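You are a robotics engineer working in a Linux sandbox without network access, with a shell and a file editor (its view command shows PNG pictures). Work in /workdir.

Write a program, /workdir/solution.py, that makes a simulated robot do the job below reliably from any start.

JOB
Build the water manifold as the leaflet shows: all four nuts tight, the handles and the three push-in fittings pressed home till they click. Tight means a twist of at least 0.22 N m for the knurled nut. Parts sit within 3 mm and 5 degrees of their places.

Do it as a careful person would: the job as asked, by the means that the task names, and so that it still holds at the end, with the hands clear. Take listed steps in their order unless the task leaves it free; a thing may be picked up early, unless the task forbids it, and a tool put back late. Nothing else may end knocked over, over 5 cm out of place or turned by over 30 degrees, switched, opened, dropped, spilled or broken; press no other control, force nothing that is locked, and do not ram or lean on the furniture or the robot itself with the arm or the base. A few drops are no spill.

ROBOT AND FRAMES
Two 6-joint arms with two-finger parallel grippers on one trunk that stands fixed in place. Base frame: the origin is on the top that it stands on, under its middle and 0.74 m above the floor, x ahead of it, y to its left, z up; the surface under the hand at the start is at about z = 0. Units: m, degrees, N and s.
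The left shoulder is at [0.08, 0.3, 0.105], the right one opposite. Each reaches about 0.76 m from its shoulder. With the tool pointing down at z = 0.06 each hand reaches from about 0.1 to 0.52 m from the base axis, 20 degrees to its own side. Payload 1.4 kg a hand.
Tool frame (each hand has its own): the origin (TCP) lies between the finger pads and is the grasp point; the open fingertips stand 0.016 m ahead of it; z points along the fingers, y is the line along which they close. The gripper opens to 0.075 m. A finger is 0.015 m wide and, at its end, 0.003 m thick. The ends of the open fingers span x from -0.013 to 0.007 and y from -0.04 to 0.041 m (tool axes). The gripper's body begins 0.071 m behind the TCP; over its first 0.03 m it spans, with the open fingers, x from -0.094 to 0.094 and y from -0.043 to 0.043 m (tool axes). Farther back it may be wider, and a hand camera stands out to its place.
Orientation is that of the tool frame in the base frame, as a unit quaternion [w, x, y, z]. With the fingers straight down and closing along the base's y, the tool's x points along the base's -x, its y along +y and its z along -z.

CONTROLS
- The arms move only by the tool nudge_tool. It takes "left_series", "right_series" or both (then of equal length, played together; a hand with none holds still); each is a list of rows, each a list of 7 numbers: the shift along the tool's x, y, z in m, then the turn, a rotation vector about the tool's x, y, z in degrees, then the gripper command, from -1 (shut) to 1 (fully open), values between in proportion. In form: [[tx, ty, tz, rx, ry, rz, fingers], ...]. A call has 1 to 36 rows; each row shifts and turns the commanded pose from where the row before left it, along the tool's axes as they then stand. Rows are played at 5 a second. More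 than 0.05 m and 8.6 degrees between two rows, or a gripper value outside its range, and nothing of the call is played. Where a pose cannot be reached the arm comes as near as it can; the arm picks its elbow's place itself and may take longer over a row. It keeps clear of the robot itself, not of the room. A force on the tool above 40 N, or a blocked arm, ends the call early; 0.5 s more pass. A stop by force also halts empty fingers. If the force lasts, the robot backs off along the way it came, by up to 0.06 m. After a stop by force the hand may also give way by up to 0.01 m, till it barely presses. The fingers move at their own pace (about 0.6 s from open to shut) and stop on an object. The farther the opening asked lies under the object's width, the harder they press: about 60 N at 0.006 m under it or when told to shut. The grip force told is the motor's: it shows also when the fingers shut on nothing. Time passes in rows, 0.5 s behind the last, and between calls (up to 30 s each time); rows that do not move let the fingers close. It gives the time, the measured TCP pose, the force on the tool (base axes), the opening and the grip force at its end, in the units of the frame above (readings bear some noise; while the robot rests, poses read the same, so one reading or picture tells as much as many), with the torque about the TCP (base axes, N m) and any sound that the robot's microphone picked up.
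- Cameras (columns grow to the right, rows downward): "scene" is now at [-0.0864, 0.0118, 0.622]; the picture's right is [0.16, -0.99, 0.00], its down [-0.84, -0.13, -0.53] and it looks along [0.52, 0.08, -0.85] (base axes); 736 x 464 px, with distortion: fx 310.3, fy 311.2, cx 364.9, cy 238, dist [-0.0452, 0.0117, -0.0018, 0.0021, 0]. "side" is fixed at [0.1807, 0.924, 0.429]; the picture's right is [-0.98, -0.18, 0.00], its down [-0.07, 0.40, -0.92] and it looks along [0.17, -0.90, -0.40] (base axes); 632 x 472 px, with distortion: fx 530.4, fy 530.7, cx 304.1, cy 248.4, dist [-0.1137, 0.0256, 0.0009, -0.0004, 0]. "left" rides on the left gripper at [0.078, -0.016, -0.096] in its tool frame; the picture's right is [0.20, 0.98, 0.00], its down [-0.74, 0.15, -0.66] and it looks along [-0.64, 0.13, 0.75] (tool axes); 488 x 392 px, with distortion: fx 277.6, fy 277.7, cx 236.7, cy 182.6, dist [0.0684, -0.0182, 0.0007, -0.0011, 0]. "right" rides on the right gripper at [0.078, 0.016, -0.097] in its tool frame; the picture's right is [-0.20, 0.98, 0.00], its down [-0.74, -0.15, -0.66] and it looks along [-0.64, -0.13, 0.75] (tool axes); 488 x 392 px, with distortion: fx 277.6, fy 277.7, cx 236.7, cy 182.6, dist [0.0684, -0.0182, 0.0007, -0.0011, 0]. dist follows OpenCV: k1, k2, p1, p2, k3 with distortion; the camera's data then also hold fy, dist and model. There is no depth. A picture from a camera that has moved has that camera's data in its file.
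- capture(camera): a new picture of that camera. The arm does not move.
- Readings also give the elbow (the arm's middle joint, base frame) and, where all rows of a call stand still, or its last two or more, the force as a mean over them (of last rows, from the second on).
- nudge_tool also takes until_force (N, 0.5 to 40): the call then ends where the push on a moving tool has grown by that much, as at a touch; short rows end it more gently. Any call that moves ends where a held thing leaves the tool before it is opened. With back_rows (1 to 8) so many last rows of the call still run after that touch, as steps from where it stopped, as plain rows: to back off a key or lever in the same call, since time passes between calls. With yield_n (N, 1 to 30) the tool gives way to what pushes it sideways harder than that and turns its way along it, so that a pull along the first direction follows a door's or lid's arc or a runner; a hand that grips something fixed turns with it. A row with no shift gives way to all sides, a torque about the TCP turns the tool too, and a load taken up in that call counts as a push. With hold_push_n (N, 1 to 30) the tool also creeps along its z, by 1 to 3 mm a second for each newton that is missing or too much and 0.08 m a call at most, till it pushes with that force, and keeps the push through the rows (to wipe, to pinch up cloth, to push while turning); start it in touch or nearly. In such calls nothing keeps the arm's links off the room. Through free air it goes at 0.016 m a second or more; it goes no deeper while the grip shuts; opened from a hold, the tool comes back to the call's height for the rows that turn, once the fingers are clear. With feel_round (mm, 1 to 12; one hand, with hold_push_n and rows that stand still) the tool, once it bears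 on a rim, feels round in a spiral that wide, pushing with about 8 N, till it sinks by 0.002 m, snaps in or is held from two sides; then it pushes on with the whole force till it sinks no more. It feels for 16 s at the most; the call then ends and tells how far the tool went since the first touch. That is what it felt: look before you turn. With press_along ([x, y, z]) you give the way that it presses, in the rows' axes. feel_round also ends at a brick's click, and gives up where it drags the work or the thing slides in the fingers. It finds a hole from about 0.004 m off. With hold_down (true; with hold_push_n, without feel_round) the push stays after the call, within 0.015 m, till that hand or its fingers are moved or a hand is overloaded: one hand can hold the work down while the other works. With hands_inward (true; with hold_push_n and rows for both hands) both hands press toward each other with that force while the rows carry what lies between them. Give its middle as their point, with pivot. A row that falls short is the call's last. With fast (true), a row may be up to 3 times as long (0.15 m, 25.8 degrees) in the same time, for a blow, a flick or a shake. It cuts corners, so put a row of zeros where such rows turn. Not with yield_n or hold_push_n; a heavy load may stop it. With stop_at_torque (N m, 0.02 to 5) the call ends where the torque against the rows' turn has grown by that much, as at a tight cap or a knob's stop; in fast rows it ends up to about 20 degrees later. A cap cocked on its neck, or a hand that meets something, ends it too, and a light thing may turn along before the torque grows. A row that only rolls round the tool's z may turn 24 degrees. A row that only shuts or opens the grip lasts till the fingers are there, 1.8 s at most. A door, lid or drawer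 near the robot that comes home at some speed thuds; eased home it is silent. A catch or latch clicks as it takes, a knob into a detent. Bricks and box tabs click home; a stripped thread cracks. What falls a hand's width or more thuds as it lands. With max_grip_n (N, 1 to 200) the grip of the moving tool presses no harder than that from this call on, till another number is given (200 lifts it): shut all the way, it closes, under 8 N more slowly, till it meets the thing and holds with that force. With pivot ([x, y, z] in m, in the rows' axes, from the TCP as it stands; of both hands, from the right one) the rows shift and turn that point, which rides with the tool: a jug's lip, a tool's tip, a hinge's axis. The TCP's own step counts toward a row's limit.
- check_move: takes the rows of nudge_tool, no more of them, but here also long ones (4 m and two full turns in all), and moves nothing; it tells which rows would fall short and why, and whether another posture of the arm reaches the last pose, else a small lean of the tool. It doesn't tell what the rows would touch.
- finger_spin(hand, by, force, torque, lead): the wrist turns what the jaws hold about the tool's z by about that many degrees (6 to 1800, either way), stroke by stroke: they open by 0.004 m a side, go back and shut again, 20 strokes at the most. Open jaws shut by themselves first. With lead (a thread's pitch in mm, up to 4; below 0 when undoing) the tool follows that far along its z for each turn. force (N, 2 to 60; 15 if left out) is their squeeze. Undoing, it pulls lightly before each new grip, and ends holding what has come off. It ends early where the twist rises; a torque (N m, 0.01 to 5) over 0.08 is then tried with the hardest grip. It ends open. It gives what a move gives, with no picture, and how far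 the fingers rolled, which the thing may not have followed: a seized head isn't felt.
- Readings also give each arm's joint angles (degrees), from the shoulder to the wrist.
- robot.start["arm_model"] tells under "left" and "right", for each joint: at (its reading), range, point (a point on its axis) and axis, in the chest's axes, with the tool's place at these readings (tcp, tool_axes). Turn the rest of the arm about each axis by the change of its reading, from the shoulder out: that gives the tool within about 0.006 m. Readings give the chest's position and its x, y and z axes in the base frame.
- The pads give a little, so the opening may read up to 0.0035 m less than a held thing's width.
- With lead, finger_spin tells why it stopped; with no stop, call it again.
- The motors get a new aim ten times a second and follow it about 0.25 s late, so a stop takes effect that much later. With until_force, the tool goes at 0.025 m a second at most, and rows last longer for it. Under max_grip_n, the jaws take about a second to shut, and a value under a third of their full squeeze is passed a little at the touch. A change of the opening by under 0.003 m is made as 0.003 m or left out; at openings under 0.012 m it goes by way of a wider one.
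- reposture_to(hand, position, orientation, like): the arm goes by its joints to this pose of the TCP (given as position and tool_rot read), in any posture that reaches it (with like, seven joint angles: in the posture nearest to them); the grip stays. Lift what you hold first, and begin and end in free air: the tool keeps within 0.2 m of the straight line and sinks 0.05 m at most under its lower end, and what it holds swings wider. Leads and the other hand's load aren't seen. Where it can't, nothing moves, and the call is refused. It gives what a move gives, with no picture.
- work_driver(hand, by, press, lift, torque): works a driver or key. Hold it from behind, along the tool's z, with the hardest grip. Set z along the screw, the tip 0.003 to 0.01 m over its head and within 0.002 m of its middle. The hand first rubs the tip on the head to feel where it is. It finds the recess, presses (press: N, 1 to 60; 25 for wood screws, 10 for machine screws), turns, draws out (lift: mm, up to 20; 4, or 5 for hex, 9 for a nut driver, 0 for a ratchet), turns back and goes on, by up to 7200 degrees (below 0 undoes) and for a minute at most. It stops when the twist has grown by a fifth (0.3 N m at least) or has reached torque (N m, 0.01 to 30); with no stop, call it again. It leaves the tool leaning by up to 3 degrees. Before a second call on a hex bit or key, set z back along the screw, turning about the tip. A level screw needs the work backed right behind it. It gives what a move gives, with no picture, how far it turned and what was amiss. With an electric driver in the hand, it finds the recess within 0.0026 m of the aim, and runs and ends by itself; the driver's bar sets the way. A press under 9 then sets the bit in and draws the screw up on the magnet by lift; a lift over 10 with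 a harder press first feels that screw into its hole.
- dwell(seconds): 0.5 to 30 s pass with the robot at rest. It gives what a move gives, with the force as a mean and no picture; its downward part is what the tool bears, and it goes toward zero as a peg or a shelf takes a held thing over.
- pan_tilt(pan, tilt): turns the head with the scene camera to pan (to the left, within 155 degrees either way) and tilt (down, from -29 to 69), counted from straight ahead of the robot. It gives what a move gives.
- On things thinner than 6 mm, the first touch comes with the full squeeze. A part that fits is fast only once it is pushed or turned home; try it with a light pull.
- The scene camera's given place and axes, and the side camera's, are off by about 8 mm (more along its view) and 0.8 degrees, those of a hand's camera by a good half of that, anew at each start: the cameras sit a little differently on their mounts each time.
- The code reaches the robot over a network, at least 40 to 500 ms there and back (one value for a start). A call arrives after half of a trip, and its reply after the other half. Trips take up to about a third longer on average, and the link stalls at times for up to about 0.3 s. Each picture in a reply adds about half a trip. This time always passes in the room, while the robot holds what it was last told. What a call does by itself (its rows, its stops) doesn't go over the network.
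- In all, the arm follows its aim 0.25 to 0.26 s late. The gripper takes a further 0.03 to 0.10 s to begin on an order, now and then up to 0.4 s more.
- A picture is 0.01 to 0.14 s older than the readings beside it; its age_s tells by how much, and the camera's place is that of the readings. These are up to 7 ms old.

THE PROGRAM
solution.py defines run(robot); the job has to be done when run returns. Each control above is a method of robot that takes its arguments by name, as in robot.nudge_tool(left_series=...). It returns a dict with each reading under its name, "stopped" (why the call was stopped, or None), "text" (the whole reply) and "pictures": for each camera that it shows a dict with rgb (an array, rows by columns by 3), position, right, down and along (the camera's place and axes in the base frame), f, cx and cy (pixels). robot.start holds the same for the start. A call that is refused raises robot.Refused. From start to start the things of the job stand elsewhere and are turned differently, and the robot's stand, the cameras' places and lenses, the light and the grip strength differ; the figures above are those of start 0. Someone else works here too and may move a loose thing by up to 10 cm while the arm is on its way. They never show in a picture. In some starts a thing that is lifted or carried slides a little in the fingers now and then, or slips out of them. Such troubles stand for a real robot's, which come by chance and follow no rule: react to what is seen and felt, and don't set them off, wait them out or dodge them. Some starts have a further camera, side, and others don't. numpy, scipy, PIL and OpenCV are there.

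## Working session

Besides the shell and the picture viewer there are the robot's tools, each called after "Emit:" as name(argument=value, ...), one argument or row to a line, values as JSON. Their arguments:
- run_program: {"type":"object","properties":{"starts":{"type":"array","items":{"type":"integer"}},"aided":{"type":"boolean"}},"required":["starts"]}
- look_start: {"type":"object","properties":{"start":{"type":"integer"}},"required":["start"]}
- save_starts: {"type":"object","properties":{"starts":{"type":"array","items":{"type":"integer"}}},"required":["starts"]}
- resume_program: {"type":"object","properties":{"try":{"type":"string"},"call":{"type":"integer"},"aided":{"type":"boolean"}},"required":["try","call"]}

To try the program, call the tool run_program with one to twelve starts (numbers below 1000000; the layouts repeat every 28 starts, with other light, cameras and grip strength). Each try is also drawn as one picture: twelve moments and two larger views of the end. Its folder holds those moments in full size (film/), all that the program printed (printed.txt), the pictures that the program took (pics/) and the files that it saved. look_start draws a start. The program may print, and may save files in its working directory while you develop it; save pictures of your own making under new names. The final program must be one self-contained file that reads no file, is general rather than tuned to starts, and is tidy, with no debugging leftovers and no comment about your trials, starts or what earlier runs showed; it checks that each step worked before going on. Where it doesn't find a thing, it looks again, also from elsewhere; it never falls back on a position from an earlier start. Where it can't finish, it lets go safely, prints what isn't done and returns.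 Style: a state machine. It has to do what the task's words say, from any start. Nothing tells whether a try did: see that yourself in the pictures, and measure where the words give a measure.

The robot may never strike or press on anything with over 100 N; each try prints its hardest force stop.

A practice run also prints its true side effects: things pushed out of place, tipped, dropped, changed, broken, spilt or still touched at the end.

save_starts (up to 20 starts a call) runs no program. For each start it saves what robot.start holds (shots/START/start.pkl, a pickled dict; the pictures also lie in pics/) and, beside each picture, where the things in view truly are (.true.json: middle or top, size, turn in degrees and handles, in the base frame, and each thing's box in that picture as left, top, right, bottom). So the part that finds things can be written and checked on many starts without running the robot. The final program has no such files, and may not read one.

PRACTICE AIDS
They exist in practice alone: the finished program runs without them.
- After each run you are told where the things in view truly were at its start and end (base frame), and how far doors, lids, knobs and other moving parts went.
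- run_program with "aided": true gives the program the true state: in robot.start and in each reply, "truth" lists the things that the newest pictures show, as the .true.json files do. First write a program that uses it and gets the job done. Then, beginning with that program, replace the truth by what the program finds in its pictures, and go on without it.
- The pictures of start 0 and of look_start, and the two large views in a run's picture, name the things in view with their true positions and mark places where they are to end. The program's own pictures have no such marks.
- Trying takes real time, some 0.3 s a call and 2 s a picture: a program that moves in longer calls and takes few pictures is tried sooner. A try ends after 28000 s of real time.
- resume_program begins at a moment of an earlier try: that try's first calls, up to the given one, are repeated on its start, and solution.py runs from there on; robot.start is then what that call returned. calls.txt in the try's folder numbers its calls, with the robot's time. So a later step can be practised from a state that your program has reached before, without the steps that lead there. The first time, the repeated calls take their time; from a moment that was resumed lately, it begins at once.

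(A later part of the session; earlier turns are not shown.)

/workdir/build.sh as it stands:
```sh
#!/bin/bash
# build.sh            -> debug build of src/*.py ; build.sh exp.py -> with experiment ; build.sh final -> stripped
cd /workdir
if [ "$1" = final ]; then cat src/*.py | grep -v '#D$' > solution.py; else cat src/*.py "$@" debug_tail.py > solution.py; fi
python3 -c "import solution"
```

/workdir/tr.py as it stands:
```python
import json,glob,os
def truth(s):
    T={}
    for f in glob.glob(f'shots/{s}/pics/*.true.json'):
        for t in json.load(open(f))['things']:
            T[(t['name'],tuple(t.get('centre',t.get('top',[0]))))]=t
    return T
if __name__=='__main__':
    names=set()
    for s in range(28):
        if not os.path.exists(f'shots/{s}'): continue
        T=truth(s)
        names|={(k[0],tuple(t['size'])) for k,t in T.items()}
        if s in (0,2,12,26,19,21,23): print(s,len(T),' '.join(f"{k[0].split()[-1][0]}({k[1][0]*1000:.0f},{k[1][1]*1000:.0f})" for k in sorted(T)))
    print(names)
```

```bash
cd /workdir; cat src/00_head.py; cat src/70_cell.py
```

```text
"""Builds the water manifold: cartridges, packing rings, nuts, handles, push-in fittings.

Things are found by fitting models of their outlines to the cameras' pictures. A Kalman filter turns these fits into
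the places of things and the errors of arms and cameras. The state machine, class Job, is at the end of the file.

Lengths are in millimetres and angles in degrees; a pose is a 4 x 4 matrix in the base frame.
"""
import itertools
from dataclasses import dataclass, replace

import cv2
import numpy as np
from scipy.optimize import linear_sum_assignment
from scipy.spatial import ConvexHull
from scipy.spatial.transform import Rotation

# ---------------------------------------------------------------------------- poses

UP = np.array([0.0, 0.0, 1.0])
norm = np.linalg.norm


def rx(angle):
    c, s = np.cos(np.radians(angle)), np.sin(np.radians(angle))
    return np.array([[1, 0, 0], [0, c, -s], [0, s, c]])


def ry(angle):
    c, s = np.cos(np.radians(angle)), np.sin(np.radians(angle))
    return np.array([[c, 0, s], [0, 1, 0], [-s, 0, c]])


def rz(angle):
    c, s = np.cos(np.radians(angle)), np.sin(np.radians(angle))
    return np.array([[c, -s, 0], [s, c, 0], [0, 0, 1]])


def turn(vector):
    return cv2.Rodrigues(np.radians(np.asarray(vector, float)))[0]


def turn_vector(matrix):
    return np.degrees(Rotation.from_matrix(matrix).as_rotvec())


def pose(place=(0, 0, 0), axes=None):
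    result = np.eye(4)
    result[:3, 3] = place
    if axes is not None:
        result[:3, :3] = axes
    return result


def inverse(frame):
    return pose(-frame[:3, 3] @ frame[:3, :3], frame[:3, :3].T)


def carry(frame, points):
    return np.asarray(points) @ frame[:3, :3].T + frame[:3, 3]


def screw(six):
    return pose(six[:3], turn(six[3:]))


def unscrew(frame):
    return np.r_[frame[:3, 3], turn_vector(frame[:3, :3])]


def shifted(frame, shift):
    return pose(frame[:3, 3] + shift, frame[:3, :3])


def nudged(frame, six):
    """The frame shifted and turned about its own origin, along the base axes."""
    return pose(frame[:3, 3] + six[:3], turn(six[3:]) @ frame[:3, :3])


def difference(frame, other):
    """What nudges the other frame onto the first."""
    return np.r_[frame[:3, 3] - other[:3, 3], turn_vector(frame[:3, :3] @ other[:3, :3].T)]


def bearing(vector):
    return float(np.degrees(np.arctan2(vector[1], vector[0])))


def angle_between(a, b):
    return float(np.degrees(np.arctan2(norm(np.cross(a, b)), np.dot(a, b))))


def ramp(value, low, high):
    return np.clip((value - low) / (high - low), 0, 1)


# ---------------------------------------------------------------------------- the work place

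@dataclass(eq=False)
class Part:
    kind: Kind
    home: np.ndarray = None     # its pose on the board, once it is there
    fallen: bool = False


@dataclass(eq=False)
class Slot:
    """A place on the board that takes one part."""
    kind: Kind
    x: float
    y: float
    part: Part = None
    clicked: bool = False
    twist: float = 0.0          # what a nut has been measured to take, in N m
    done: bool = False
    troubles: float = 0.0

    def __str__(self):
        return "%s (%s pipe, %s)" % (self.kind.name, "hot" if self.x > 0 else "cold", "left" if self.y > 0 else "right")


def build_order():
    seats = [(x, y) for x in (ROW, -ROW) for y in (SEAT, -SEAT)]
    slots = [Slot(kind, x, y) for kind in (CARTRIDGE, RING, NUT) for x, y in seats]
    slots += [Slot(RED if x > 0 else BLUE, x, y) for x, y in seats]
    return slots + [Slot(kind, *COLLETS[kind.name][:2]) for kind in (VENT, GAUGE, ARRESTER)]


class Cell:
    """The bench with all that is on it, and the ways of the arms across it."""
    BOARD_SLACK = (0.15, 0.15, 0.3, 0.12, 0.12, 0.08)
    PART_SLACK = (0.15, 0.15, 0.8, 1.0, 1.0, 1.0)
    FAR_SLACK = (1.5, 1.5, 3.0, 0.2, 0.2, 0.2)

    def __init__(self, robot):
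        self.robot, self.belief = robot, Belief()
        self.arms = [Arm(robot, self.belief, name) for name in SIDES]
        self.belief.put("scene", [8, 8, 14, 0.7, 0.7, 0.7])
        self.slots = build_order()
        self.parts, self.holders, self.leaflet = [], {}, []
        self.last_seen = {}     # for a kind, where one of it went missing
        self.dropped = set()    # the kinds of which one may be lying about
        self.mirages = []       # kinds and places where a close look showed no such part
        self.bench = None       # the latest overview from the head

    # -- where things are

    def board(self):
        return on_bench(self.belief["board"])

    def frame(self, part):
        if part.home is not None:
            return self.board() @ part.home
        return tumbled(self.belief[part])

    def place(self, part):
        return self.frame(part)[:3, 3]

    def put(self, part, frame, spread):
        """Notes that a part is loose, at about this pose."""
        axis = frame[:3, 2]
        part.home, part.fallen = None, bool(axis[2] < 0.75)
        if part not in self.parts:
            self.parts.append(part)
        if part.fallen:
            self.dropped.add(part.kind)
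            lies = axis[2] > -0.75
            self.belief.put(part, [spread, spread, 2, 6 * lies, 3 * lies],
                            [*frame[:3, 3], bearing(axis), angle_between(axis, UP)])
        else:
            raised = frame[2, 3] > 12 or bool(part.kind.rest)
            self.belief.put(part, [spread, spread, 2 * raised, 0, 0], [*frame[:2, 3], frame[2, 3] * raised, 0, 0])

    def above(self, slot, height):
        return carry(self.board(), [slot.x, slot.y, height])

    def stack(self, slot):
        return [other.part for other in self.slots if (other.x, other.y) == (slot.x, slot.y)]

    def standing(self):
        return [part for part in self.parts if all(part is not arm.load for arm in self.arms)]

    def loose(self, kind=None):
        return [part for part in self.standing() if part.home is None and kind in (None, part.kind)]

    def missing(self, kind):
        return sum(slot.kind is kind for slot in self.slots) - sum(part.kind is kind for part in self.parts)

    def scenery(self, without=()):
        solids = self.leaflet + (placed(BOARD, self.board()) if "board" in self.belief.blocks else [])
        for part in self.standing():
            if part not in without:
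                solids += placed(part.kind.solids, self.frame(part))
        return [solid.unsought() for solid in solids if solid.planes is not None]

    def obstacles(self, without=()):
        holders = [solid for place in self.holders.values() for solid in placed(HOLDER, pose([*place[:2], 0]))]
        return self.scenery(without) + holders

    # -- seeing

    def sight_part(self, picture, camera, part, slack=PART_SLACK, least=0.45, by_mark=False):
        solids, mark = part.kind.outline(self.belief[part][4])
        others = placed(self.scenery([part]), inverse(self.frame(part)))
        fit = self.belief.sight(picture, solids + others, lambda: inverse(camera()) @ self.frame(part),
                                slack, least, mark=mark if by_mark else -1)
        debug_sight(self, part.kind.name)  #D
        picture.camera = camera()
        if part.kind.rest and fit.accepted and not part.fallen and self.place(part)[2] < DECK:
            self.holders[part.kind] = self.place(part)
        return fit

    def sight_close(self, arm, picture, part):
        """Whether a loose part shows to a hand: just where it is expected, or else nearby."""
        if self.sight_part(picture, arm.camera, part, least=0.64, by_mark=True).accepted:
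            return True
        self.belief.loosen(part, [5, 5, 0, 5 * part.fallen, 0])
        arm.doubt()
        return self.sight_part(picture, arm.camera, part, least=0.5, by_mark=True).accepted

    def sight_board(self, picture, camera, slack=BOARD_SLACK, least=0.48):
        fitted = [solid.unsought() for part in self.standing() if part.home is not None
                  for solid in placed(part.kind.solids, part.home)]
        fit = self.belief.sight(picture, BOARD + fitted, lambda: inverse(camera()) @ self.board(), slack, least, 60)
        debug_sight(self, "board")  #D
        picture.camera = camera()
        return fit

    def sight_fingers(self, arm, picture):
        fit = self.belief.sight(picture, finger_edges(arm.side, arm.opening), lambda: inverse(arm.mount()),
                                (0.3, 0.3, 0.3, 0.1, 0.1, 0.1), 0.62)
        debug_sight(self, "fingers")  #D
        return fit

    def sight_load(self, arm, picture):
        """Finds how the load sits in the fingers, also if it has slid."""
        kind = arm.load.kind
        own, _ = kind.outline(self.belief[arm.load][4])
        solids = own + placed(hand_solids(arm.opening), inverse(arm.hold()))
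        slide, slid, share = np.array([3.0, 0.4, 3.0, 1.0, 7.0, 0.1]), np.zeros(6), 0.45
        for along, about in itertools.product((*np.arange(0, kind.band[0] - kind.height, -7), 7), (0, -14, 14)):
            start = arm.hold() @ pose(along * UP) @ inverse(arm.hold())
            start = pose(axes=ry(about)) @ start
            fit = fit_outline(picture, solids, lambda v: inverse(arm.mount()) @ screw(v) @ start @ arm.hold(),
                              np.diag(slide ** 2), reach=24, spacing=2.0)
            say('  wide', along, about, fit.share, unscrew(screw(fit.values) @ start))  #D
            if fit.share > share + 0.06 * bool(along or about):
                slid, share = unscrew(screw(fit.values) @ start), fit.share
            if share > 0.6:
                break
        if norm(slid[::2] / slide[::2]) > 0.7:
            arm.expect_hold(screw(slid) @ arm.hold(), slide)
            solids = own + placed(hand_solids(arm.opening), inverse(arm.hold()))
        self.belief.loosen((arm.name, "hold"), [0.4, 0.1, 0.3, 0.3, 0.8, 0])
        fit = self.belief.sight(picture, solids, lambda: inverse(arm.mount()) @ arm.hold(),
                                (0.1, 0.1, 0.5, 0.4, 0.4, 0.4), 0.35, 20)
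        debug_sight(self, "load")  #D
        return fit

    def sight_fitted(self, picture, part):
        """How a part on the board stands off its home: a shift and a turn, or None if it does not show."""
        view, frame = inverse(picture.camera), self.frame(part)
        solids = part.kind.solids + placed(self.scenery([part]), inverse(frame))
        rises = np.arange(0, part.kind.entry - part.home[2, 3] + 6, 8)
        fits = [fit_outline(picture, solids, lambda v: view @ nudged(frame, v + [0, 0, rise, 0, 0, 0]),
                            np.diag([0.5, 0.5, 4, 1.5, 1.5, 0.1]) ** 2, reach=18, spacing=2.0) for rise in rises]
        fit, rise = max(zip(fits, rises), key=lambda one: one[0].share - 0.1 * bool(one[1]))
        fit.values[2] += rise
        say('  fitted', part.kind.name, fit.share, fit.values, frame[2, 3] + fit.values[2])  #D
        return fit.values if fit.share > 0.42 + 0.1 * bool(rise) else None

    def hide_hand(self, arm, picture):
        picture.camera = arm.mount()
        picture.hide(hand_solids(arm.opening) + (placed(arm.load.kind.solids, arm.hold()) if arm.load else []))
        picture.camera = arm.camera()
        return picture

    def look(self, arm):
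        return self.hide_hand(arm, arm.capture())

    def look_at_board(self, arm, by_feel=False):
        """A picture from the hand, which is then known relative to the board and to its load.
        By feel, a faint view of the board will do, and a load that does not show is taken to sit as it was gripped."""
        picture = arm.capture()
        if arm.load and not self.sight_load(arm, picture).accepted and not by_feel:
            raise Trouble("the %s does not show in the fingers" % arm.load.kind.name)
        self.hide_hand(arm, picture)
        for drift, least in (([0.3, 0.3, 0.1], 0.33 if by_feel else 0.42), ([4, 4, 1.4], 0.48)):
            self.belief.loosen("board", drift)
            if self.sight_board(picture, arm.camera, least=least).accepted:
                return picture
            arm.doubt()
        raise Trouble("the board does not show where it is expected")

    def overlook(self, pan, tilt):
        """A picture from the head, and a function that gives its camera's true pose."""
        self.robot.pan_tilt(pan=float(pan), tilt=float(tilt))
        picture = Picture(self.robot.capture(camera="scene")["pictures"]["scene"])

        def camera():
            return picture.given @ screw(self.belief["scene"])

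        picture.camera = camera()
        return picture, camera

    def locate_board(self, picture, camera):
        """Finds the board and the leaflet in a picture from the head. Tells whether both are known."""
        if "board" not in self.belief.blocks or not self.sight_board(picture, camera, self.FAR_SLACK).accepted:
            found = find_board(picture)
            if found is None:
                return False
            self.belief.put("board", [15, 15, 2], found)
            self.sight_board(picture, camera, self.FAR_SLACK)
        found = find_leaflet(picture, self.belief["board"])
        if found is not None:
            self.leaflet = placed(LEAFLET, on_bench(found))
        return bool(self.leaflet)

    def review(self, picture, camera):
        """Checks the loose parts against a picture from the head and forgets those that are gone."""
        for part in self.loose():
            fit = self.sight_part(picture, camera, part, self.FAR_SLACK)
            if not fit.accepted and fit.outline.visible > 0.55:
                self.forget(part)

    def forget(self, part):
        say('  forget', part.kind.name, self.place(part))  #D
        self.last_seen[part.kind] = self.place(part)[:2]
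        self.parts.remove(part)

    def dismiss(self, part):
        """Forgets a part that is not to be had where it seemed to be."""
        self.mirages.append((part.kind, carry(self.frame(part), part.kind.height / 2 * UP) * [1, 1, 0]))
        self.forget(part)

    def hide_known(self, picture):
        picture.hide(placed(BOARD[1:], self.board()), 2)
        for part in self.standing():
            picture.hide(placed(part.kind.solids, self.frame(part)), 1)

    def no_places(self, kind):
        """Solids in which no part of the kind can be, among them places that have twice been found empty."""
        places = [place for other, place in self.mirages if other is kind]
        twice = [a for a, b in itertools.combinations(places, 2) if norm(a - b) < 15]
        return self.scenery() + MAST + [rod(8, -10, 40).at(pose(place)) for place in twice]

    def admit(self, kind, frame, picture, camera, slack):
        part = Part(kind)
        self.put(part, frame, 12)
        self.sight_part(picture, camera, part, slack, 0.3)
        say('  found', kind.name, self.belief[part])  #D

    def discover(self, view, camera, slack):
        """Adds the missing parts that an overview shows standing on the bench."""
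        picture = view.picture
        self.hide_known(picture)
        picture.hide(placed(BOARD[:1], self.board()), 1)
        for kind in KINDS:
            if self.missing(kind) > 0:
                hidden = picture.hidden.copy()
                places = view.find(kind, self.no_places(kind), self.missing(kind))
                hidden, picture.hidden = picture.hidden, hidden
                for place in places:
                    self.admit(kind, pose([*place, kind.rest]), picture, camera, slack)
                picture.hidden = hidden

    def discover_far(self, picture, camera):
        """Adds the missing parts that a picture from the head shows, and gives its overview."""
        picture.camera = camera()
        view = Overview(picture, (-150, -650), (820, 650), 3.0)
        self.discover(view, camera, self.FAR_SLACK)
        return view

    def discover_near(self, arm, picture, place, stray=None):
        """Adds the missing parts that a hand's picture shows; one of the stray kind may also have fallen."""
        view = Overview(picture, place[:2] - 170, place[:2] + 170, 2.0)
        hidden = picture.hidden.copy()
        self.discover(view, arm.camera, self.PART_SLACK)
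        if stray and self.missing(stray) > 0:
            picture.hidden = hidden
            self.hide_known(picture)
            frame = view.find_stray(stray, self.no_places(stray))
            if frame is not None:
                self.admit(stray, frame, picture, arm.camera, self.PART_SLACK)

    # -- going

    def detours(self, arm, joints):
        """The posture, and higher and more folded ones near it."""
        ways = ((40, 0), (80, 0), (60, 50), (120, 30), (100, 110), (170, 70), (150, 190), (110, -110))
        return [joints] + [raised for way in ways if (raised := arm.raised(joints, *way)) is not None]

    def travel(self, arm, goal, margin=22.0):
        """Takes the arm to a posture by the shortest detour that keeps clear of everything."""
        obstacles = self.obstacles() + [block([-900, -900, 0], [900, 900, 30])]
        opening = max(arm.opening, arm.jaws)
        ends = [(chain(arm.side, end)[-1][:3, 3], arm.room(end, obstacles, opening, arm.load))
                for end in (arm.joints, goal)]

        def lack(start, end):
            worst = 0.0
            for joints in np.linspace(start, end, int(2 + np.abs(end - start).max() / 2.5)):
                at = chain(arm.side, joints)[-1][:3, 3]
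                needed = min(margin, *(room - 2 + 0.12 * max(norm(at - place) - 40, 0) for place, room in ends))
                worst = max(worst, needed - arm.room(joints, obstacles, opening, arm.load))
            return worst

        def length(route):
            return (np.abs(np.diff([arm.joints, *route], axis=0)) * [1, 1, 1, 0.5, 0.3, 0.1]).sum()

        outs = [(out, lack(arm.joints, out)) for out in self.detours(arm, arm.joints)]
        backs = [(back, lack(back, goal)) for back in self.detours(arm, goal)]
        routes = [([out, back, goal], max(first, last)) for out, first in outs for back, last in backs]
        best, least = None, 12.0
        for route, short in sorted(routes, key=lambda one: length(one[0])):
            short = max(short, lack(*route[:2])) if short < least else short
            if short < least:
                best, least = route, short
        if best is None:
            raise Trouble("no clear way for the %s arm" % arm.name)
        if least > 0: say('  travel lack', least, [e[1] for e in ends])  #D
        arm.swing(best)

    def park_arms(self, but=None):
        for arm in self.arms:
            if arm is not but and np.abs(arm.joints - PARKED).max() > 3:
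                self.travel(arm, PARKED)

    def go(self, arm, target):
        """Takes a hand to a pose in free air, with the other arm out of the way."""
        self.park_arms(but=arm)
        self.travel(arm, arm.posture(target))
```

```bash
cd /workdir; rm -rf src_021; cp -r src src_021; ./build.sh; timeout 560 python3 dry.py 1 5 11 19 2>&1 | tail -12 | cut -c1-200; ./build.sh final
```

```text
1: t1474 n430 p136 cpu29 lack[] r10 r10 l10 l20 r10 r10 r10 r10 r10 l15 r10 l20 r10 r10 l15 l25 l15 r10 r10 right0110-110
19 of 19 parts are fitted and seen to be home; 19 have clicked; the nuts took 0.50, 0.50, 0.50, 0.50 N m.
5: t1497 n432 p136 cpu29 lack[] r10 r10 l10 l20 r10 r10 l15 r10 r10 r10 l15 l20 r15 r20 l15 l25 l10 r10 r15 right0110-110
19 of 19 parts are fitted and seen to be home; 19 have clicked; the nuts took 0.50, 0.50, 0.50, 0.50 N m.
11: t1540 n442 p136 cpu28 lack[] l10 r10 r10 l20 r10 r10 l10 r15 r10 l15 r10 l20 r10 r10 l20 l10 l10 r10 r10 right0110-110
19 of 19 parts are fitted and seen to be home; 19 have clicked; the nuts took 0.50, 0.50, 0.50, 0.50 N m.
19: t1609 n466 p146 cpu34 lack[] r10 r10 l10 l15 r10 r10 r10 l10 r10 l10 r10 l15 r25 r0F r10 l10 l-10F(11) r10 l10 r10 r10 left0110-110 right0110-110
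19 of 19 parts are fitted and seen to be home; 19 have clicked; the nuts took 0.50, 0.50, 0.50, 0.50 N m.
```

Emit:
run_program(
  starts=[1033,1034,1036,1037,1038,1039,1040,1041,1042,1044,1045,1046],
  aided=false,
)

```text
start 1033: the program ran to its end; ended at 2283 s after 739 calls; force stops 0; side effects: none; picture: runs/021_start1033/film.png
truly, at the start (base frame, m): valve cartridge middle [0.378, 0.114, 0.033], turned -70.0 degrees; packing ring middle [0.214, 0.107, 0.005], turned -104.0 degrees; valve cartridge middle [0.317, -0.391, 0.033], turned -63.0 degrees; packing ring middle [0.19, 0.229, 0.005], turned -85.0 degrees; valve cartridge middle [0.385, 0.181, 0.033], turned -116.0 degrees; packing ring middle [0.297, 0.14, 0.005], turned -75.0 degrees; valve cartridge middle [0.383, -0.398, 0.033], turned -67.0 degrees; packing ring middle [0.304, 0.24, 0.005], turned -81.0 degrees; knurled nut middle [0.38, 0.29, 0.014], turned -101.0 degrees; valve handle middle [0.33, 0.352, 0.011], turned -89.0 degrees; knurled nut middle [0.344, -0.331, 0.014], turned -101.0 degrees; valve handle middle [0.228, 0.433, 0.011], turned -66.0 degrees; knurled nut middle [0.402, 0.374, 0.014], turned -116.0 degrees; valve handle middle [0.489, -0.323, 0.011], turned -62.0 degrees; knurled nut middle [0.256, -0.319, 0.014], turned -93.0 degrees; valve handle middle [0.522, -0.415, 0.011], turned -117.0 degrees
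truly, at the end (base frame, m): valve cartridge middle [0.265, -0.06, 0.089], turned -100.0 degrees; packing ring middle [0.355, -0.139, 0.089], turned -159.0 degrees; valve cartridge middle [0.355, -0.14, 0.089], turned -15.0 degrees; packing ring middle [0.354, -0.06, 0.089], turned -124.0 degrees; valve cartridge middle [0.265, -0.14, 0.089], turned -162.0 degrees; packing ring middle [0.264, -0.14, 0.089], turned -99.0 degrees; valve cartridge middle [0.355, -0.06, 0.089], turned -12.0 degrees; packing ring middle [0.265, -0.06, 0.089], turned -131.0 degrees; knurled nut middle [0.265, -0.06, 0.085], turned -172.0 degrees; valve handle middle [0.265, -0.14, 0.121], turned -166.0 degrees; knurled nut middle [0.265, -0.14, 0.085], turned -66.0 degrees; valve handle middle [0.265, -0.06, 0.121], turned -176.0 degrees; knurled nut middle [0.355, -0.06, 0.085], turned 166.0 degrees; valve handle middle [0.355, -0.06, 0.121], turned -20.0 degrees; knurled nut middle [0.355, -0.14, 0.085], turned -13.0 degrees; valve handle middle [0.355, -0.14, 0.121], turned -86.0 degrees
19 of 19 parts are fitted and seen to be home; 7 have clicked; the nuts took 0.44, 0.39, 0.38, 0.40 N m.

start 1034: the program ran to its end; ended at 2127 s after 807 calls; force stops 0; side effects: none; picture: runs/021_start1034/film.png
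truly, at the start (base frame, m): valve cartridge middle [0.262, 0.005, 0.033], turned -44.0 degrees; packing ring middle [0.161, -0.21, 0.005], turned -73.0 degrees; valve cartridge middle [0.525, -0.342, 0.033], turned -53.0 degrees; packing ring middle [0.101, -0.165, 0.005], turned -14.0 degrees; valve cartridge middle [0.32, 0.049, 0.033], turned -64.0 degrees; packing ring middle [0.206, -0.049, 0.005], turned -49.0 degrees; valve cartridge middle [0.54, -0.417, 0.033], turned -50.0 degrees; packing ring middle [0.074, -0.047, 0.005], turned -78.0 degrees; knurled nut middle [0.131, 0.074, 0.014], turned -11.0 degrees; valve handle middle [0.089, 0.017, 0.011], turned -37.0 degrees; knurled nut middle [0.461, -0.444, 0.014], turned -7.0 degrees; valve handle middle [-0.047, 0.156, 0.011], turned -38.0 degrees; knurled nut middle [0.141, 0.196, 0.014], turned -44.0 degrees; valve handle middle [0.633, -0.375, 0.011], turned -72.0 degrees; knurled nut middle [0.501, -0.495, 0.014], turned -41.0 degrees; valve handle middle [0.726, -0.325, 0.011], turned -76.0 degrees
truly, at the end (base frame, m): valve cartridge middle [0.421, -0.201, 0.089], turned -86.0 degrees; packing ring middle [0.3, -0.209, 0.089], turned -58.0 degrees; valve cartridge middle [0.364, -0.145, 0.089], turned -21.0 degrees; packing ring middle [0.421, -0.202, 0.089], turned -120.0 degrees; valve cartridge middle [0.3, -0.209, 0.089], turned -97.0 degrees; packing ring middle [0.364, -0.145, 0.089], turned -83.0 degrees; valve cartridge middle [0.358, -0.265, 0.089], turned -30.0 degrees; packing ring middle [0.358, -0.266, 0.089], turned -172.0 degrees; knurled nut middle [0.357, -0.265, 0.085], turned -96.0 degrees; valve handle middle [0.358, -0.265, 0.121], turned -19.0 degrees; knurled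 nut middle [0.364, -0.145, 0.085], turned 29.0 degrees; valve handle middle [0.3, -0.209, 0.121], turned -180.0 degrees; knurled nut middle [0.301, -0.209, 0.085], turned -98.0 degrees; valve handle middle [0.421, -0.201, 0.121], turned -61.0 degrees; knurled nut middle [0.421, -0.202, 0.085], turned -1.0 degrees; valve handle middle [0.364, -0.145, 0.121], turned -46.0 degrees
19 of 19 parts are fitted and seen to be home; 7 have clicked; the nuts took 0.46, 0.44, 0.63, 0.50 N m.

start 1036: the program ran to its end; ended at 2209 s after 728 calls; force stops 0; side effects: none; picture: runs/021_start1036/film.png
truly, at the start (base frame, m): valve cartridge middle [0.395, 0.151, 0.033], turned -92.0 degrees; packing ring middle [0.162, 0.099, 0.005], turned -66.0 degrees; valve cartridge middle [0.379, -0.336, 0.033], turned -101.0 degrees; packing ring middle [0.245, 0.184, 0.005], turned -79.0 degrees; valve cartridge middle [0.507, 0.199, 0.033], turned -63.0 degrees; packing ring middle [0.261, 0.136, 0.005], turned -74.0 degrees; valve cartridge middle [0.341, -0.452, 0.033], turned -93.0 degrees; packing ring middle [0.442, 0.185, 0.005], turned -74.0 degrees; knurled nut middle [0.38, 0.284, 0.014], turned -103.0 degrees; valve handle middle [0.228, 0.364, 0.011], turned -86.0 degrees; knurled nut middle [0.301, -0.332, 0.014], turned -79.0 degrees; valve handle middle [0.224, 0.448, 0.011], turned -126.0 degrees; knurled nut middle [0.443, 0.369, 0.014], turned -94.0 degrees; valve handle middle [0.45, -0.328, 0.011], turned -100.0 degrees; knurled nut middle [0.189, -0.351, 0.014], turned -54.0 degrees; valve handle middle [0.482, -0.41, 0.011], turned -77.0 degrees
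truly, at the end (base frame, m): valve cartridge middle [0.265, -0.061, 0.089], turned -130.0 degrees; packing ring middle [0.355, -0.139, 0.089], turned -128.0 degrees; valve cartridge middle [0.355, -0.14, 0.089], turned -68.0 degrees; packing ring middle [0.264, -0.14, 0.089], turned -111.0 degrees; valve cartridge middle [0.355, -0.06, 0.089], turned -98.0 degrees; packing ring middle [0.354, -0.06, 0.089], turned -138.0 degrees; valve cartridge middle [0.265, -0.14, 0.089], turned -28.0 degrees; knurled nut middle [0.355, -0.06, 0.085], turned -140.0 degrees; valve handle middle [0.265, -0.14, 0.121], turned 152.0 degrees; knurled nut middle [0.265, -0.14, 0.085], turned -31.0 degrees; valve handle middle [0.265, -0.061, 0.121], turned 119.0 degrees; knurled nut middle [0.265, -0.06, 0.085], turned -177.0 degrees; valve handle middle [0.355, -0.14, 0.121], turned -68.0 degrees; knurled nut middle [0.355, -0.14, 0.085], turned 21.0 degrees; valve handle middle [0.355, -0.06, 0.121], turned -12.0 degrees; hammer arrester middle [0.265, -0.212, 0.112], turned -85.0 degrees
19 of 19 parts are fitted and seen to be home; 7 have clicked; the nuts took 0.60, 0.55, 0.54, 0.36 N m.

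start 1037: the program ran to its end; ended at 1991 s after 726 calls; force stops 0; side effects: none; picture: runs/021_start1037/film.png
truly, at the start (base frame, m): valve cartridge middle [0.436, 0.119, 0.033], turned -119.0 degrees; packing ring middle [0.174, 0.043, 0.005], turned -57.0 degrees; valve cartridge middle [0.39, -0.34, 0.033], turned -80.0 degrees; packing ring middle [0.186, 0.175, 0.005], turned -108.0 degrees; valve cartridge middle [0.483, 0.171, 0.033], turned -81.0 degrees; packing ring middle [0.279, 0.142, 0.005], turned -89.0 degrees; valve cartridge middle [0.339, -0.45, 0.033], turned -53.0 degrees; packing ring middle [0.357, 0.103, 0.005], turned -107.0 degrees; knurled nut middle [0.345, 0.277, 0.014], turned -54.0 degrees; valve handle middle [0.257, 0.38, 0.011], turned -93.0 degrees; knurled nut middle [0.214, -0.308, 0.014], turned -81.0 degrees; valve handle middle [0.356, 0.381, 0.011], turned -109.0 degrees; knurled nut middle [0.275, 0.287, 0.014], turned -86.0 degrees; valve handle middle [0.538, -0.291, 0.011], turned -81.0 degrees; knurled nut middle [0.312, -0.366, 0.014], turned -93.0 degrees; valve handle middle [0.43, -0.466, 0.011], turned -91.0 degrees
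truly, at the end (base frame, m): valve cartridge middle [0.265, -0.14, 0.089], turned -159.0 degrees; packing ring middle [0.265, -0.14, 0.089], turned -20.0 degrees; valve cartridge middle [0.355, -0.06, 0.089], turned -34.0 degrees; packing ring middle [0.354, -0.14, 0.089], turned -156.0 degrees; valve cartridge middle [0.265, -0.06, 0.089], turned -113.0 degrees; valve cartridge middle [0.355, -0.14, 0.089], turned 2.0 degrees; knurled nut middle [0.355, -0.06, 0.085], turned -98.0 degrees; valve handle middle [0.265, -0.14, 0.121], turned 157.0 degrees; knurled nut middle [0.355, -0.14, 0.085], turned -51.0 degrees; valve handle middle [0.265, -0.06, 0.121], turned 176.0 degrees; knurled nut middle [0.265, -0.06, 0.085], turned -166.0 degrees; valve handle middle [0.355, -0.14, 0.121], turned -53.0 degrees; knurled nut middle [0.265, -0.14, 0.085], turned -52.0 degrees; valve handle middle [0.355, -0.06, 0.121], turned -28.0 degrees; hammer arrester middle [0.265, -0.212, 0.112], turned -82.0 degrees; pressure gauge middle [0.355, -0.212, 0.083], turned -50.0 degrees
19 of 19 parts are fitted and seen to be home; 7 have clicked; the nuts took 0.52, 0.52, 0.48, 0.48 N m.

start 1038: the program ran to its end; ended at 1881 s after 732 calls; force stops 0; side effects: none; picture: runs/021_start1038/film.png
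truly, at the start (base frame, m): valve cartridge middle [0.239, 0.017, 0.033], turned -41.0 degrees; packing ring middle [0.135, -0.098, 0.005], turned -78.0 degrees; valve cartridge middle [0.57, -0.176, 0.033], turned -74.0 degrees; packing ring middle [0.093, -0.027, 0.005], turned -39.0 degrees; valve cartridge middle [0.267, 0.131, 0.033], turned -69.0 degrees; packing ring middle [0.172, -0.053, 0.005], turned -49.0 degrees; valve cartridge middle [0.528, -0.341, 0.033], turned -59.0 degrees; packing ring middle [0.202, 0.055, 0.005], turned -41.0 degrees; knurled nut middle [0.129, 0.063, 0.014], turned -27.0 degrees; valve handle middle [0.033, 0.111, 0.011], turned -47.0 degrees; knurled nut middle [0.49, -0.386, 0.014], turned -65.0 degrees; valve handle middle [-0.05, 0.14, 0.011], turned -23.0 degrees; knurled nut middle [0.141, 0.197, 0.014], turned -61.0 degrees; valve handle middle [0.616, -0.232, 0.011], turned -15.0 degrees; knurled nut middle [0.569, -0.411, 0.014], turned -27.0 degrees; valve handle middle [0.579, -0.291, 0.011], turned -45.0 degrees
truly, at the end (base frame, m): valve cartridge middle [0.365, -0.145, 0.089], turned -75.0 degrees; packing ring middle [0.3, -0.208, 0.089], turned -117.0 degrees; valve cartridge middle [0.357, -0.265, 0.089], turned -105.0 degrees; packing ring middle [0.358, -0.265, 0.089], turned 159.0 degrees; valve cartridge middle [0.421, -0.201, 0.089], turned -118.0 degrees; valve cartridge middle [0.3, -0.208, 0.089], turned -34.0 degrees; packing ring middle [0.365, -0.145, 0.089], turned -84.0 degrees; knurled nut middle [0.301, -0.209, 0.085], turned -79.0 degrees; valve handle middle [0.357, -0.265, 0.121], turned -87.0 degrees; knurled nut middle [0.357, -0.265, 0.085], turned -49.0 degrees; valve handle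 middle [0.3, -0.208, 0.121], turned -179.0 degrees; knurled nut middle [0.364, -0.145, 0.085], turned -67.0 degrees; valve handle middle [0.365, -0.145, 0.121], turned 29.0 degrees; knurled nut middle [0.421, -0.202, 0.085], turned -10.0 degrees; valve handle middle [0.421, -0.201, 0.121], turned -43.0 degrees; hammer arrester middle [0.408, -0.316, 0.112], turned -61.0 degrees
arrester (cold pipe, right), inspect: the board does not show where it is expected
19 of 19 parts are fitted and seen to be home; 7 have clicked; the nuts took 0.50, 0.48, 0.49, 0.42 N m.

start 1039: the program ran to its end; ended at 2185 s after 791 calls; force stops 0; side effects: none; picture: runs/021_start1039/film.png
truly, at the start (base frame, m): valve cartridge middle [0.474, 0.088, 0.033], turned -57.0 degrees; packing ring middle [0.164, 0.005, 0.005], turned -117.0 degrees; valve cartridge middle [0.484, -0.239, 0.033], turned -69.0 degrees; packing ring middle [0.27, 0.116, 0.005], turned -88.0 degrees; valve cartridge middle [0.422, 0.149, 0.033], turned -118.0 degrees; packing ring middle [0.215, 0.089, 0.005], turned -69.0 degrees; valve cartridge middle [0.292, -0.333, 0.033], turned -68.0 degrees; packing ring middle [0.296, 0.189, 0.005], turned -113.0 degrees; knurled nut middle [0.521, 0.208, 0.014], turned -126.0 degrees; valve handle middle [0.306, 0.284, 0.011], turned -82.0 degrees; knurled nut middle [0.222, -0.317, 0.014], turned -100.0 degrees; valve handle middle [0.255, 0.407, 0.011], turned -69.0 degrees; knurled nut middle [0.468, 0.313, 0.014], turned -95.0 degrees; valve handle middle [0.381, -0.376, 0.011], turned -101.0 degrees; knurled nut middle [0.309, -0.394, 0.014], turned -110.0 degrees; valve handle middle [0.463, -0.316, 0.011], turned -59.0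 degrees
truly, at the end (base frame, m): valve cartridge middle [0.265, -0.06, 0.089], turned -91.0 degrees; valve cartridge middle [0.356, -0.14, 0.089], turned -50.0 degrees; packing ring middle [0.356, -0.14, 0.089], turned -125.0 degrees; valve cartridge middle [0.265, -0.14, 0.089], turned -161.0 degrees; packing ring middle [0.264, -0.14, 0.089], turned -126.0 degrees; valve cartridge middle [0.355, -0.06, 0.089], turned -20.0 degrees; knurled nut middle [0.355, -0.06, 0.086], turned -180.0 degrees; valve handle middle [0.265, -0.06, 0.121], turned -137.0 degrees; knurled nut middle [0.265, -0.14, 0.085], turned -57.0 degrees; valve handle middle [0.265, -0.14, 0.121], turned 174.0 degrees; knurled nut middle [0.265, -0.06, 0.085], turned -168.0 degrees; valve handle middle [0.355, -0.06, 0.121], turned -48.0 degrees; knurled nut middle [0.355, -0.14, 0.085], turned -99.0 degrees; valve handle middle [0.356, -0.14, 0.121], turned -40.0 degrees; hammer arrester middle [0.265, -0.212, 0.112], turned -121.0 degrees; pressure gauge middle [0.355, -0.212, 0.083], turned -75.0 degrees
19 of 19 parts are fitted and seen to be home; 7 have clicked; the nuts took 0.35, 0.50, 0.51, 0.44 N m.

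start 1040: the program ran to its end; ended at 2059 s after 769 calls; force stops 0; side effects: none; picture: runs/021_start1040/film.png
truly, at the start (base frame, m): valve cartridge middle [0.445, 0.086, 0.033], turned -113.0 degrees; packing ring middle [0.274, 0.134, 0.005], turned -78.0 degrees; valve cartridge middle [0.372, -0.302, 0.033], turned -76.0 degrees; packing ring middle [0.263, 0.212, 0.005], turned -94.0 degrees; valve cartridge middle [0.443, 0.178, 0.033], turned -79.0 degrees; packing ring middle [0.452, -0.002, 0.005], turned -92.0 degrees; valve cartridge middle [0.411, -0.435, 0.033], turned -115.0 degrees; packing ring middle [0.374, 0.177, 0.005], turned -67.0 degrees; knurled nut middle [0.361, 0.27, 0.014], turned -88.0 degrees; valve handle middle [0.252, 0.289, 0.011], turned -81.0 degrees; knurled nut middle [0.249, -0.31, 0.014], turned -86.0 degrees; valve handle middle [0.311, 0.408, 0.011], turned -110.0 degrees; knurled nut middle [0.408, 0.386, 0.014], turned -75.0 degrees; valve handle middle [0.486, -0.306, 0.011], turned -74.0 degrees; knurled nut middle [0.321, -0.406, 0.014], turned -113.0 degrees; valve handle middle [0.476, -0.405, 0.011], turned -108.0 degrees
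truly, at the end (base frame, m): valve cartridge middle [0.265, -0.061, 0.089], turned -159.0 degrees; packing ring middle [0.355, -0.06, 0.089], turned -128.0 degrees; valve cartridge middle [0.355, -0.14, 0.089], turned -48.0 degrees; packing ring middle [0.265, -0.061, 0.089], turned -134.0 degrees; valve cartridge middle [0.355, -0.06, 0.089], turned -112.0 degrees; valve cartridge middle [0.265, -0.14, 0.089], turned -60.0 degrees; packing ring middle [0.265, -0.139, 0.089], turned -113.0 degrees; knurled nut middle [0.355, -0.06, 0.085], turned -132.0 degrees; valve handle middle [0.265, -0.061, 0.121], turned -162.0 degrees; knurled nut middle [0.355, -0.14, 0.085], turned -1.0 degrees; valve handle middle [0.265, -0.14, 0.121], turned 161.0 degrees; knurled nut middle [0.265, -0.06, 0.085], turned -173.0 degrees; valve handle middle [0.355, -0.14, 0.121], turned -9.0 degrees; knurled nut middle [0.265, -0.14, 0.085], turned -64.0 degrees; valve handle middle [0.355, -0.06, 0.121], turned -55.0 degrees; hammer arrester middle [0.265, -0.212, 0.112], turned -82.0 degrees
ring (hot pipe, right), grasp: the part is gone from under the hand
19 of 19 parts are fitted and seen to be home; 7 have clicked; the nuts took 0.52, 0.50, 0.38, 0.53 N m.

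start 1041: the program ran to its end; ended at 2038 s after 766 calls; force stops 0; side effects: none; picture: runs/021_start1041/film.png
truly, at the start (base frame, m): valve cartridge middle [0.481, 0.046, 0.033], turned -107.0 degrees; packing ring middle [0.149, 0.079, 0.005], turned -61.0 degrees; valve cartridge middle [0.397, -0.348, 0.033], turned -95.0 degrees; packing ring middle [0.208, 0.225, 0.005], turned -107.0 degrees; valve cartridge middle [0.414, 0.223, 0.033], turned -109.0 degrees; packing ring middle [0.443, -0.005, 0.005], turned -75.0 degrees; valve cartridge middle [0.417, -0.402, 0.033], turned -71.0 degrees; packing ring middle [0.231, 0.16, 0.005], turned -91.0 degrees; knurled nut middle [0.344, 0.277, 0.014], turned -112.0 degrees; valve handle middle [0.262, 0.34, 0.011], turned -109.0 degrees; knurled nut middle [0.343, -0.337, 0.014], turned -98.0 degrees; valve handle middle [0.372, 0.424, 0.011], turned -106.0 degrees; knurled nut middle [0.506, 0.341, 0.014], turned -83.0 degrees; valve handle middle [0.568, -0.262, 0.011], turned -53.0 degrees; knurled nut middle [0.229, -0.349, 0.014], turned -117.0 degrees; valve handle middle [0.595, -0.327, 0.011], turned -88.0 degrees
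truly, at the end (base frame, m): valve cartridge middle [0.355, -0.061, 0.089], turned -128.0 degrees; packing ring middle [0.265, -0.14, 0.089], turned -100.0 degrees; valve cartridge middle [0.265, -0.14, 0.089], turned -50.0 degrees; packing ring middle [0.265, -0.06, 0.089], turned -178.0 degrees; valve cartridge middle [0.265, -0.06, 0.089], turned -158.0 degrees; packing ring middle [0.355, -0.06, 0.089], turned -40.0 degrees; valve cartridge middle [0.355, -0.14, 0.089], turned -15.0 degrees; packing ring middle [0.354, -0.14, 0.089], turned -134.0 degrees; knurled nut middle [0.355, -0.06, 0.085], turned 180.0 degrees; valve handle middle [0.265, -0.06, 0.121], turned 155.0 degrees; knurled nut middle [0.355, -0.14, 0.085], turned -72.0 degrees; valve handle middle [0.265, -0.14, 0.121], turned 167.0 degrees; knurled nut middle [0.265, -0.06, 0.085], turned -171.0 degrees; valve handle middle [0.355, -0.14, 0.121], turned -51.0 degrees; knurled nut middle [0.265, -0.14, 0.085], turned -37.0 degrees; valve handle middle [0.355, -0.061, 0.121], turned -58.0 degrees
19 of 19 parts are fitted and seen to be home; 7 have clicked; the nuts took 0.51, 0.47, 0.34, 0.44 N m.

start 1042: the program ran to its end; ended at 2055 s after 753 calls; force stops 0; side effects: none; picture: runs/021_start1042/film.png
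truly, at the start (base frame, m): valve cartridge middle [0.452, 0.11, 0.033], turned -61.0 degrees; packing ring middle [0.145, 0.12, 0.005], turned -55.0 degrees; valve cartridge middle [0.395, -0.312, 0.033], turned -95.0 degrees; packing ring middle [0.215, 0.107, 0.005], turned -108.0 degrees; valve cartridge middle [0.392, 0.176, 0.033], turned -100.0 degrees; packing ring middle [0.308, 0.122, 0.005], turned -74.0 degrees; valve cartridge middle [0.259, -0.375, 0.033], turned -87.0 degrees; packing ring middle [0.191, 0.181, 0.005], turned -98.0 degrees; knurled nut middle [0.382, 0.262, 0.014], turned -73.0 degrees; valve handle middle [0.186, 0.298, 0.011], turned -126.0 degrees; knurled nut middle [0.318, -0.303, 0.014], turned -88.0 degrees; valve handle middle [0.365, 0.416, 0.011], turned -92.0 degrees; knurled nut middle [0.462, 0.351, 0.014], turned -78.0 degrees; valve handle middle [0.355, -0.378, 0.011], turned -56.0 degrees; knurled nut middle [0.272, -0.43, 0.014], turned -100.0 degrees; valve handle middle [0.425, -0.367, 0.011], turned -110.0 degrees
truly, at the end (base frame, m): valve cartridge middle [0.265, -0.06, 0.089], turned -96.0 degrees; packing ring middle [0.354, -0.14, 0.089], turned -119.0 degrees; valve cartridge middle [0.355, -0.14, 0.089], turned -67.0 degrees; packing ring middle [0.355, -0.061, 0.089], turned -152.0 degrees; valve cartridge middle [0.355, -0.06, 0.089], turned -131.0 degrees; valve cartridge middle [0.265, -0.14, 0.089], turned -28.0 degrees; packing ring middle [0.265, -0.14, 0.089], turned -135.0 degrees; knurled nut middle [0.265, -0.06, 0.085], turned -138.0 degrees; valve handle middle [0.265, -0.06, 0.121], turned 138.0 degrees; knurled nut middle [0.265, -0.14, 0.085], turned 12.0 degrees; valve handle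 middle [0.265, -0.14, 0.121], turned -178.0 degrees; knurled nut middle [0.355, -0.06, 0.085], turned -147.0 degrees; valve handle middle [0.355, -0.14, 0.121], turned -24.0 degrees; knurled nut middle [0.355, -0.14, 0.085], turned -39.0 degrees; valve handle middle [0.355, -0.06, 0.121], turned -61.0 degrees; hammer arrester middle [0.265, -0.212, 0.112], turned -88.0 degrees
19 of 19 parts are fitted and seen to be home; 7 have clicked; the nuts took 0.48, 0.59, 0.47, 0.48 N m.

start 1044: the program ran to its end; ended at 2190 s after 780 calls; force stops 0; side effects: none; picture: runs/021_start1044/film.png
truly, at the start (base frame, m): valve cartridge middle [0.468, 0.028, 0.033], turned -105.0 degrees; packing ring middle [0.133, 0.113, 0.005], turned -70.0 degrees; valve cartridge middle [0.384, -0.305, 0.033], turned -94.0 degrees; packing ring middle [0.228, 0.22, 0.005], turned -94.0 degrees; valve cartridge middle [0.407, 0.126, 0.033], turned -116.0 degrees; packing ring middle [0.199, 0.08, 0.005], turned -127.0 degrees; valve cartridge middle [0.398, -0.405, 0.033], turned -86.0 degrees; packing ring middle [0.252, 0.154, 0.005], turned -114.0 degrees; knurled nut middle [0.489, 0.289, 0.014], turned -75.0 degrees; valve handle middle [0.428, 0.353, 0.011], turned -99.0 degrees; knurled nut middle [0.267, -0.334, 0.014], turned -99.0 degrees; valve handle middle [0.31, 0.446, 0.011], turned -78.0 degrees; knurled nut middle [0.379, 0.272, 0.014], turned -114.0 degrees; valve handle middle [0.593, -0.201, 0.011], turned -64.0 degrees; knurled nut middle [0.284, -0.443, 0.014], turned -111.0 degrees; valve handle middle [0.55, -0.309, 0.011], turned -51.0 degrees
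truly, at the end (base frame, m): valve cartridge middle [0.355, -0.06, 0.089], turned -123.0 degrees; packing ring middle [0.354, -0.14, 0.089], turned -124.0 degrees; valve cartridge middle [0.265, -0.14, 0.089], turned -59.0 degrees; packing ring middle [0.265, -0.059, 0.089], turned -166.0 degrees; valve cartridge middle [0.265, -0.06, 0.089], turned -150.0 degrees; packing ring middle [0.355, -0.06, 0.089], turned 165.0 degrees; valve cartridge middle [0.355, -0.14, 0.089], turned -52.0 degrees; packing ring middle [0.264, -0.14, 0.089], turned -144.0 degrees; knurled nut middle [0.265, -0.06, 0.085], turned -147.0 degrees; valve handle middle [0.265, -0.06, 0.121], turned -168.0 degrees; knurled nut middle [0.265, -0.14, 0.085], turned -51.0 degrees; valve handle middle [0.265, -0.14, 0.121], turned -174.0 degrees; knurled nut middle [0.355, -0.06, 0.085], turned -172.0 degrees; valve handle middle [0.355, -0.14, 0.121], turned -82.0 degrees; knurled nut middle [0.355, -0.14, 0.085], turned -59.0 degrees; valve handle middle [0.355, -0.06, 0.121], turned -11.0 degrees
cartridge (hot pipe, right), grasp: stopped in row 10 (right hand): the held thing left the tool; the commanded pose is now the measured one
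19 of 19 parts are fitted and seen to be home; 7 have clicked; the nuts took 0.53, 0.52, 0.57, 0.54 N m.

start 1045: the program ran to its end; ended at 1977 s after 736 calls; force stops 0; side effects: none; picture: runs/021_start1045/film.png
truly, at the start (base frame, m): valve cartridge middle [0.377, 0.135, 0.033], turned -101.0 degrees; packing ring middle [0.182, 0.112, 0.005], turned -60.0 degrees; valve cartridge middle [0.452, -0.219, 0.033], turned -108.0 degrees; packing ring middle [0.12, 0.154, 0.005], turned -124.0 degrees; valve cartridge middle [0.433, 0.182, 0.033], turned -111.0 degrees; packing ring middle [0.288, 0.108, 0.005], turned -71.0 degrees; valve cartridge middle [0.411, -0.403, 0.033], turned -98.0 degrees; packing ring middle [0.326, 0.158, 0.005], turned -75.0 degrees; knurled nut middle [0.362, 0.267, 0.014], turned -77.0 degrees; valve handle middle [0.199, 0.287, 0.011], turned -52.0 degrees; knurled nut middle [0.297, -0.33, 0.014], turned -110.0 degrees; valve handle middle [0.367, 0.448, 0.011], turned -127.0 degrees; knurled nut middle [0.467, 0.359, 0.014], turned -97.0 degrees; valve handle middle [0.479, -0.285, 0.011], turned -74.0 degrees; knurled nut middle [0.338, -0.408, 0.014], turned -97.0 degrees; valve handle middle [0.414, -0.332, 0.011], turned -118.0 degrees
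truly, at the end (base frame, m): valve cartridge middle [0.265, -0.14, 0.089], turned -139.0 degrees; packing ring middle [0.356, -0.059, 0.089], turned -95.0 degrees; valve cartridge middle [0.355, -0.14, 0.089], turned -69.0 degrees; packing ring middle [0.265, -0.14, 0.089], turned 143.0 degrees; valve cartridge middle [0.265, -0.06, 0.089], turned -156.0 degrees; packing ring middle [0.355, -0.14, 0.089], turned -105.0 degrees; valve cartridge middle [0.355, -0.06, 0.089], turned -41.0 degrees; packing ring middle [0.264, -0.06, 0.089], turned -108.0 degrees; knurled nut middle [0.265, -0.06, 0.085], turned -144.0 degrees; valve handle middle [0.265, -0.06, 0.121], turned -144.0 degrees; knurled nut middle [0.355, -0.14, 0.085], turned -87.0 degrees; valve handle middle [0.265, -0.14, 0.121], turned 143.0 degrees; knurled nut middle [0.355, -0.06, 0.085], turned -167.0 degrees; valve handle middle [0.355, -0.14, 0.121], turned -48.0 degrees; knurled nut middle [0.265, -0.14, 0.085], turned -64.0 degrees; valve handle middle [0.355, -0.06, 0.121], turned -74.0 degrees
19 of 19 parts are fitted and seen to be home; 7 have clicked; the nuts took 0.51, 0.46, 0.43, 0.47 N m.

start 1046: the program ran to its end; ended at 2183 s after 763 calls; force stops 0; side effects: none; picture: runs/021_start1046/film.png
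truly, at the start (base frame, m): valve cartridge middle [0.465, 0.058, 0.033], turned -94.0 degrees; packing ring middle [0.221, 0.11, 0.005], turned -88.0 degrees; valve cartridge middle [0.412, -0.346, 0.033], turned -81.0 degrees; packing ring middle [0.149, 0.16, 0.005], turned -80.0 degrees; valve cartridge middle [0.386, 0.122, 0.033], turned -87.0 degrees; packing ring middle [0.29, 0.103, 0.005], turned -96.0 degrees; valve cartridge middle [0.321, -0.381, 0.033], turned -67.0 degrees; packing ring middle [0.298, 0.237, 0.005], turned -116.0 degrees; knurled nut middle [0.402, 0.304, 0.014], turned -88.0 degrees; valve handle middle [0.386, 0.228, 0.011], turned -110.0 degrees; knurled nut middle [0.313, -0.315, 0.014], turned -103.0 degrees; valve handle middle [0.266, 0.427, 0.011], turned -125.0 degrees; knurled nut middle [0.468, 0.26, 0.014], turned -104.0 degrees; valve handle middle [0.564, -0.269, 0.011], turned -126.0 degrees; knurled nut middle [0.182, -0.419, 0.014], turned -121.0 degrees; valve handle middle [0.484, -0.378, 0.011], turned -88.0 degrees
truly, at the end (base frame, m): valve cartridge middle [0.265, -0.06, 0.089], turned -124.0 degrees; packing ring middle [0.355, -0.14, 0.089], turned -140.0 degrees; valve cartridge middle [0.265, -0.14, 0.089], turned -36.0 degrees; packing ring middle [0.354, -0.06, 0.089], turned -109.0 degrees; valve cartridge middle [0.355, -0.06, 0.089], turned -98.0 degrees; packing ring middle [0.264, -0.14, 0.089], turned -143.0 degrees; valve cartridge middle [0.355, -0.14, 0.089], turned -23.0 degrees; packing ring middle [0.265, -0.06, 0.089], turned -164.0 degrees; knurled nut middle [0.265, -0.06, 0.085], turned -171.0 degrees; valve handle middle [0.265, -0.14, 0.121], turned -150.0 degrees; knurled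 nut middle [0.355, -0.14, 0.085], turned -82.0 degrees; valve handle middle [0.265, -0.06, 0.121], turned 133.0 degrees; knurled nut middle [0.355, -0.06, 0.085], turned -160.0 degrees; valve handle middle [0.355, -0.06, 0.121], turned -79.0 degrees; knurled nut middle [0.265, -0.14, 0.085], turned -27.0 degrees; valve handle middle [0.355, -0.14, 0.121], turned -50.0 degrees
cartridge (hot pipe, left), align: a pose is out of reach
19 of 19 parts are fitted and seen to be home; 7 have clicked; the nuts took 0.50, 0.44, 0.34, 0.49 N m.
```

```bash
cd /workdir; cp solution.py final_021.py; cmp solution.py runs/021_start1033/solution.py && echo same; ls runs/021_start1044/film; cat runs/021_start1044/printed.txt
```

```text
same
00_0s.png
01_67s.png
02_137s.png
03_198s.png
04_322s.png
05_515s.png
06_793s.png
07_1039s.png
08_1293s.png
09_1519s.png
10_1871s.png
11_2190s.png
cartridge (hot pipe, right), grasp: stopped in row 10 (right hand): the held thing left the tool; the commanded pose is now the measured one
19 of 19 parts are fitted and seen to be home; 7 have clicked; the nuts took 0.53, 0.52, 0.57, 0.54 N m.
```

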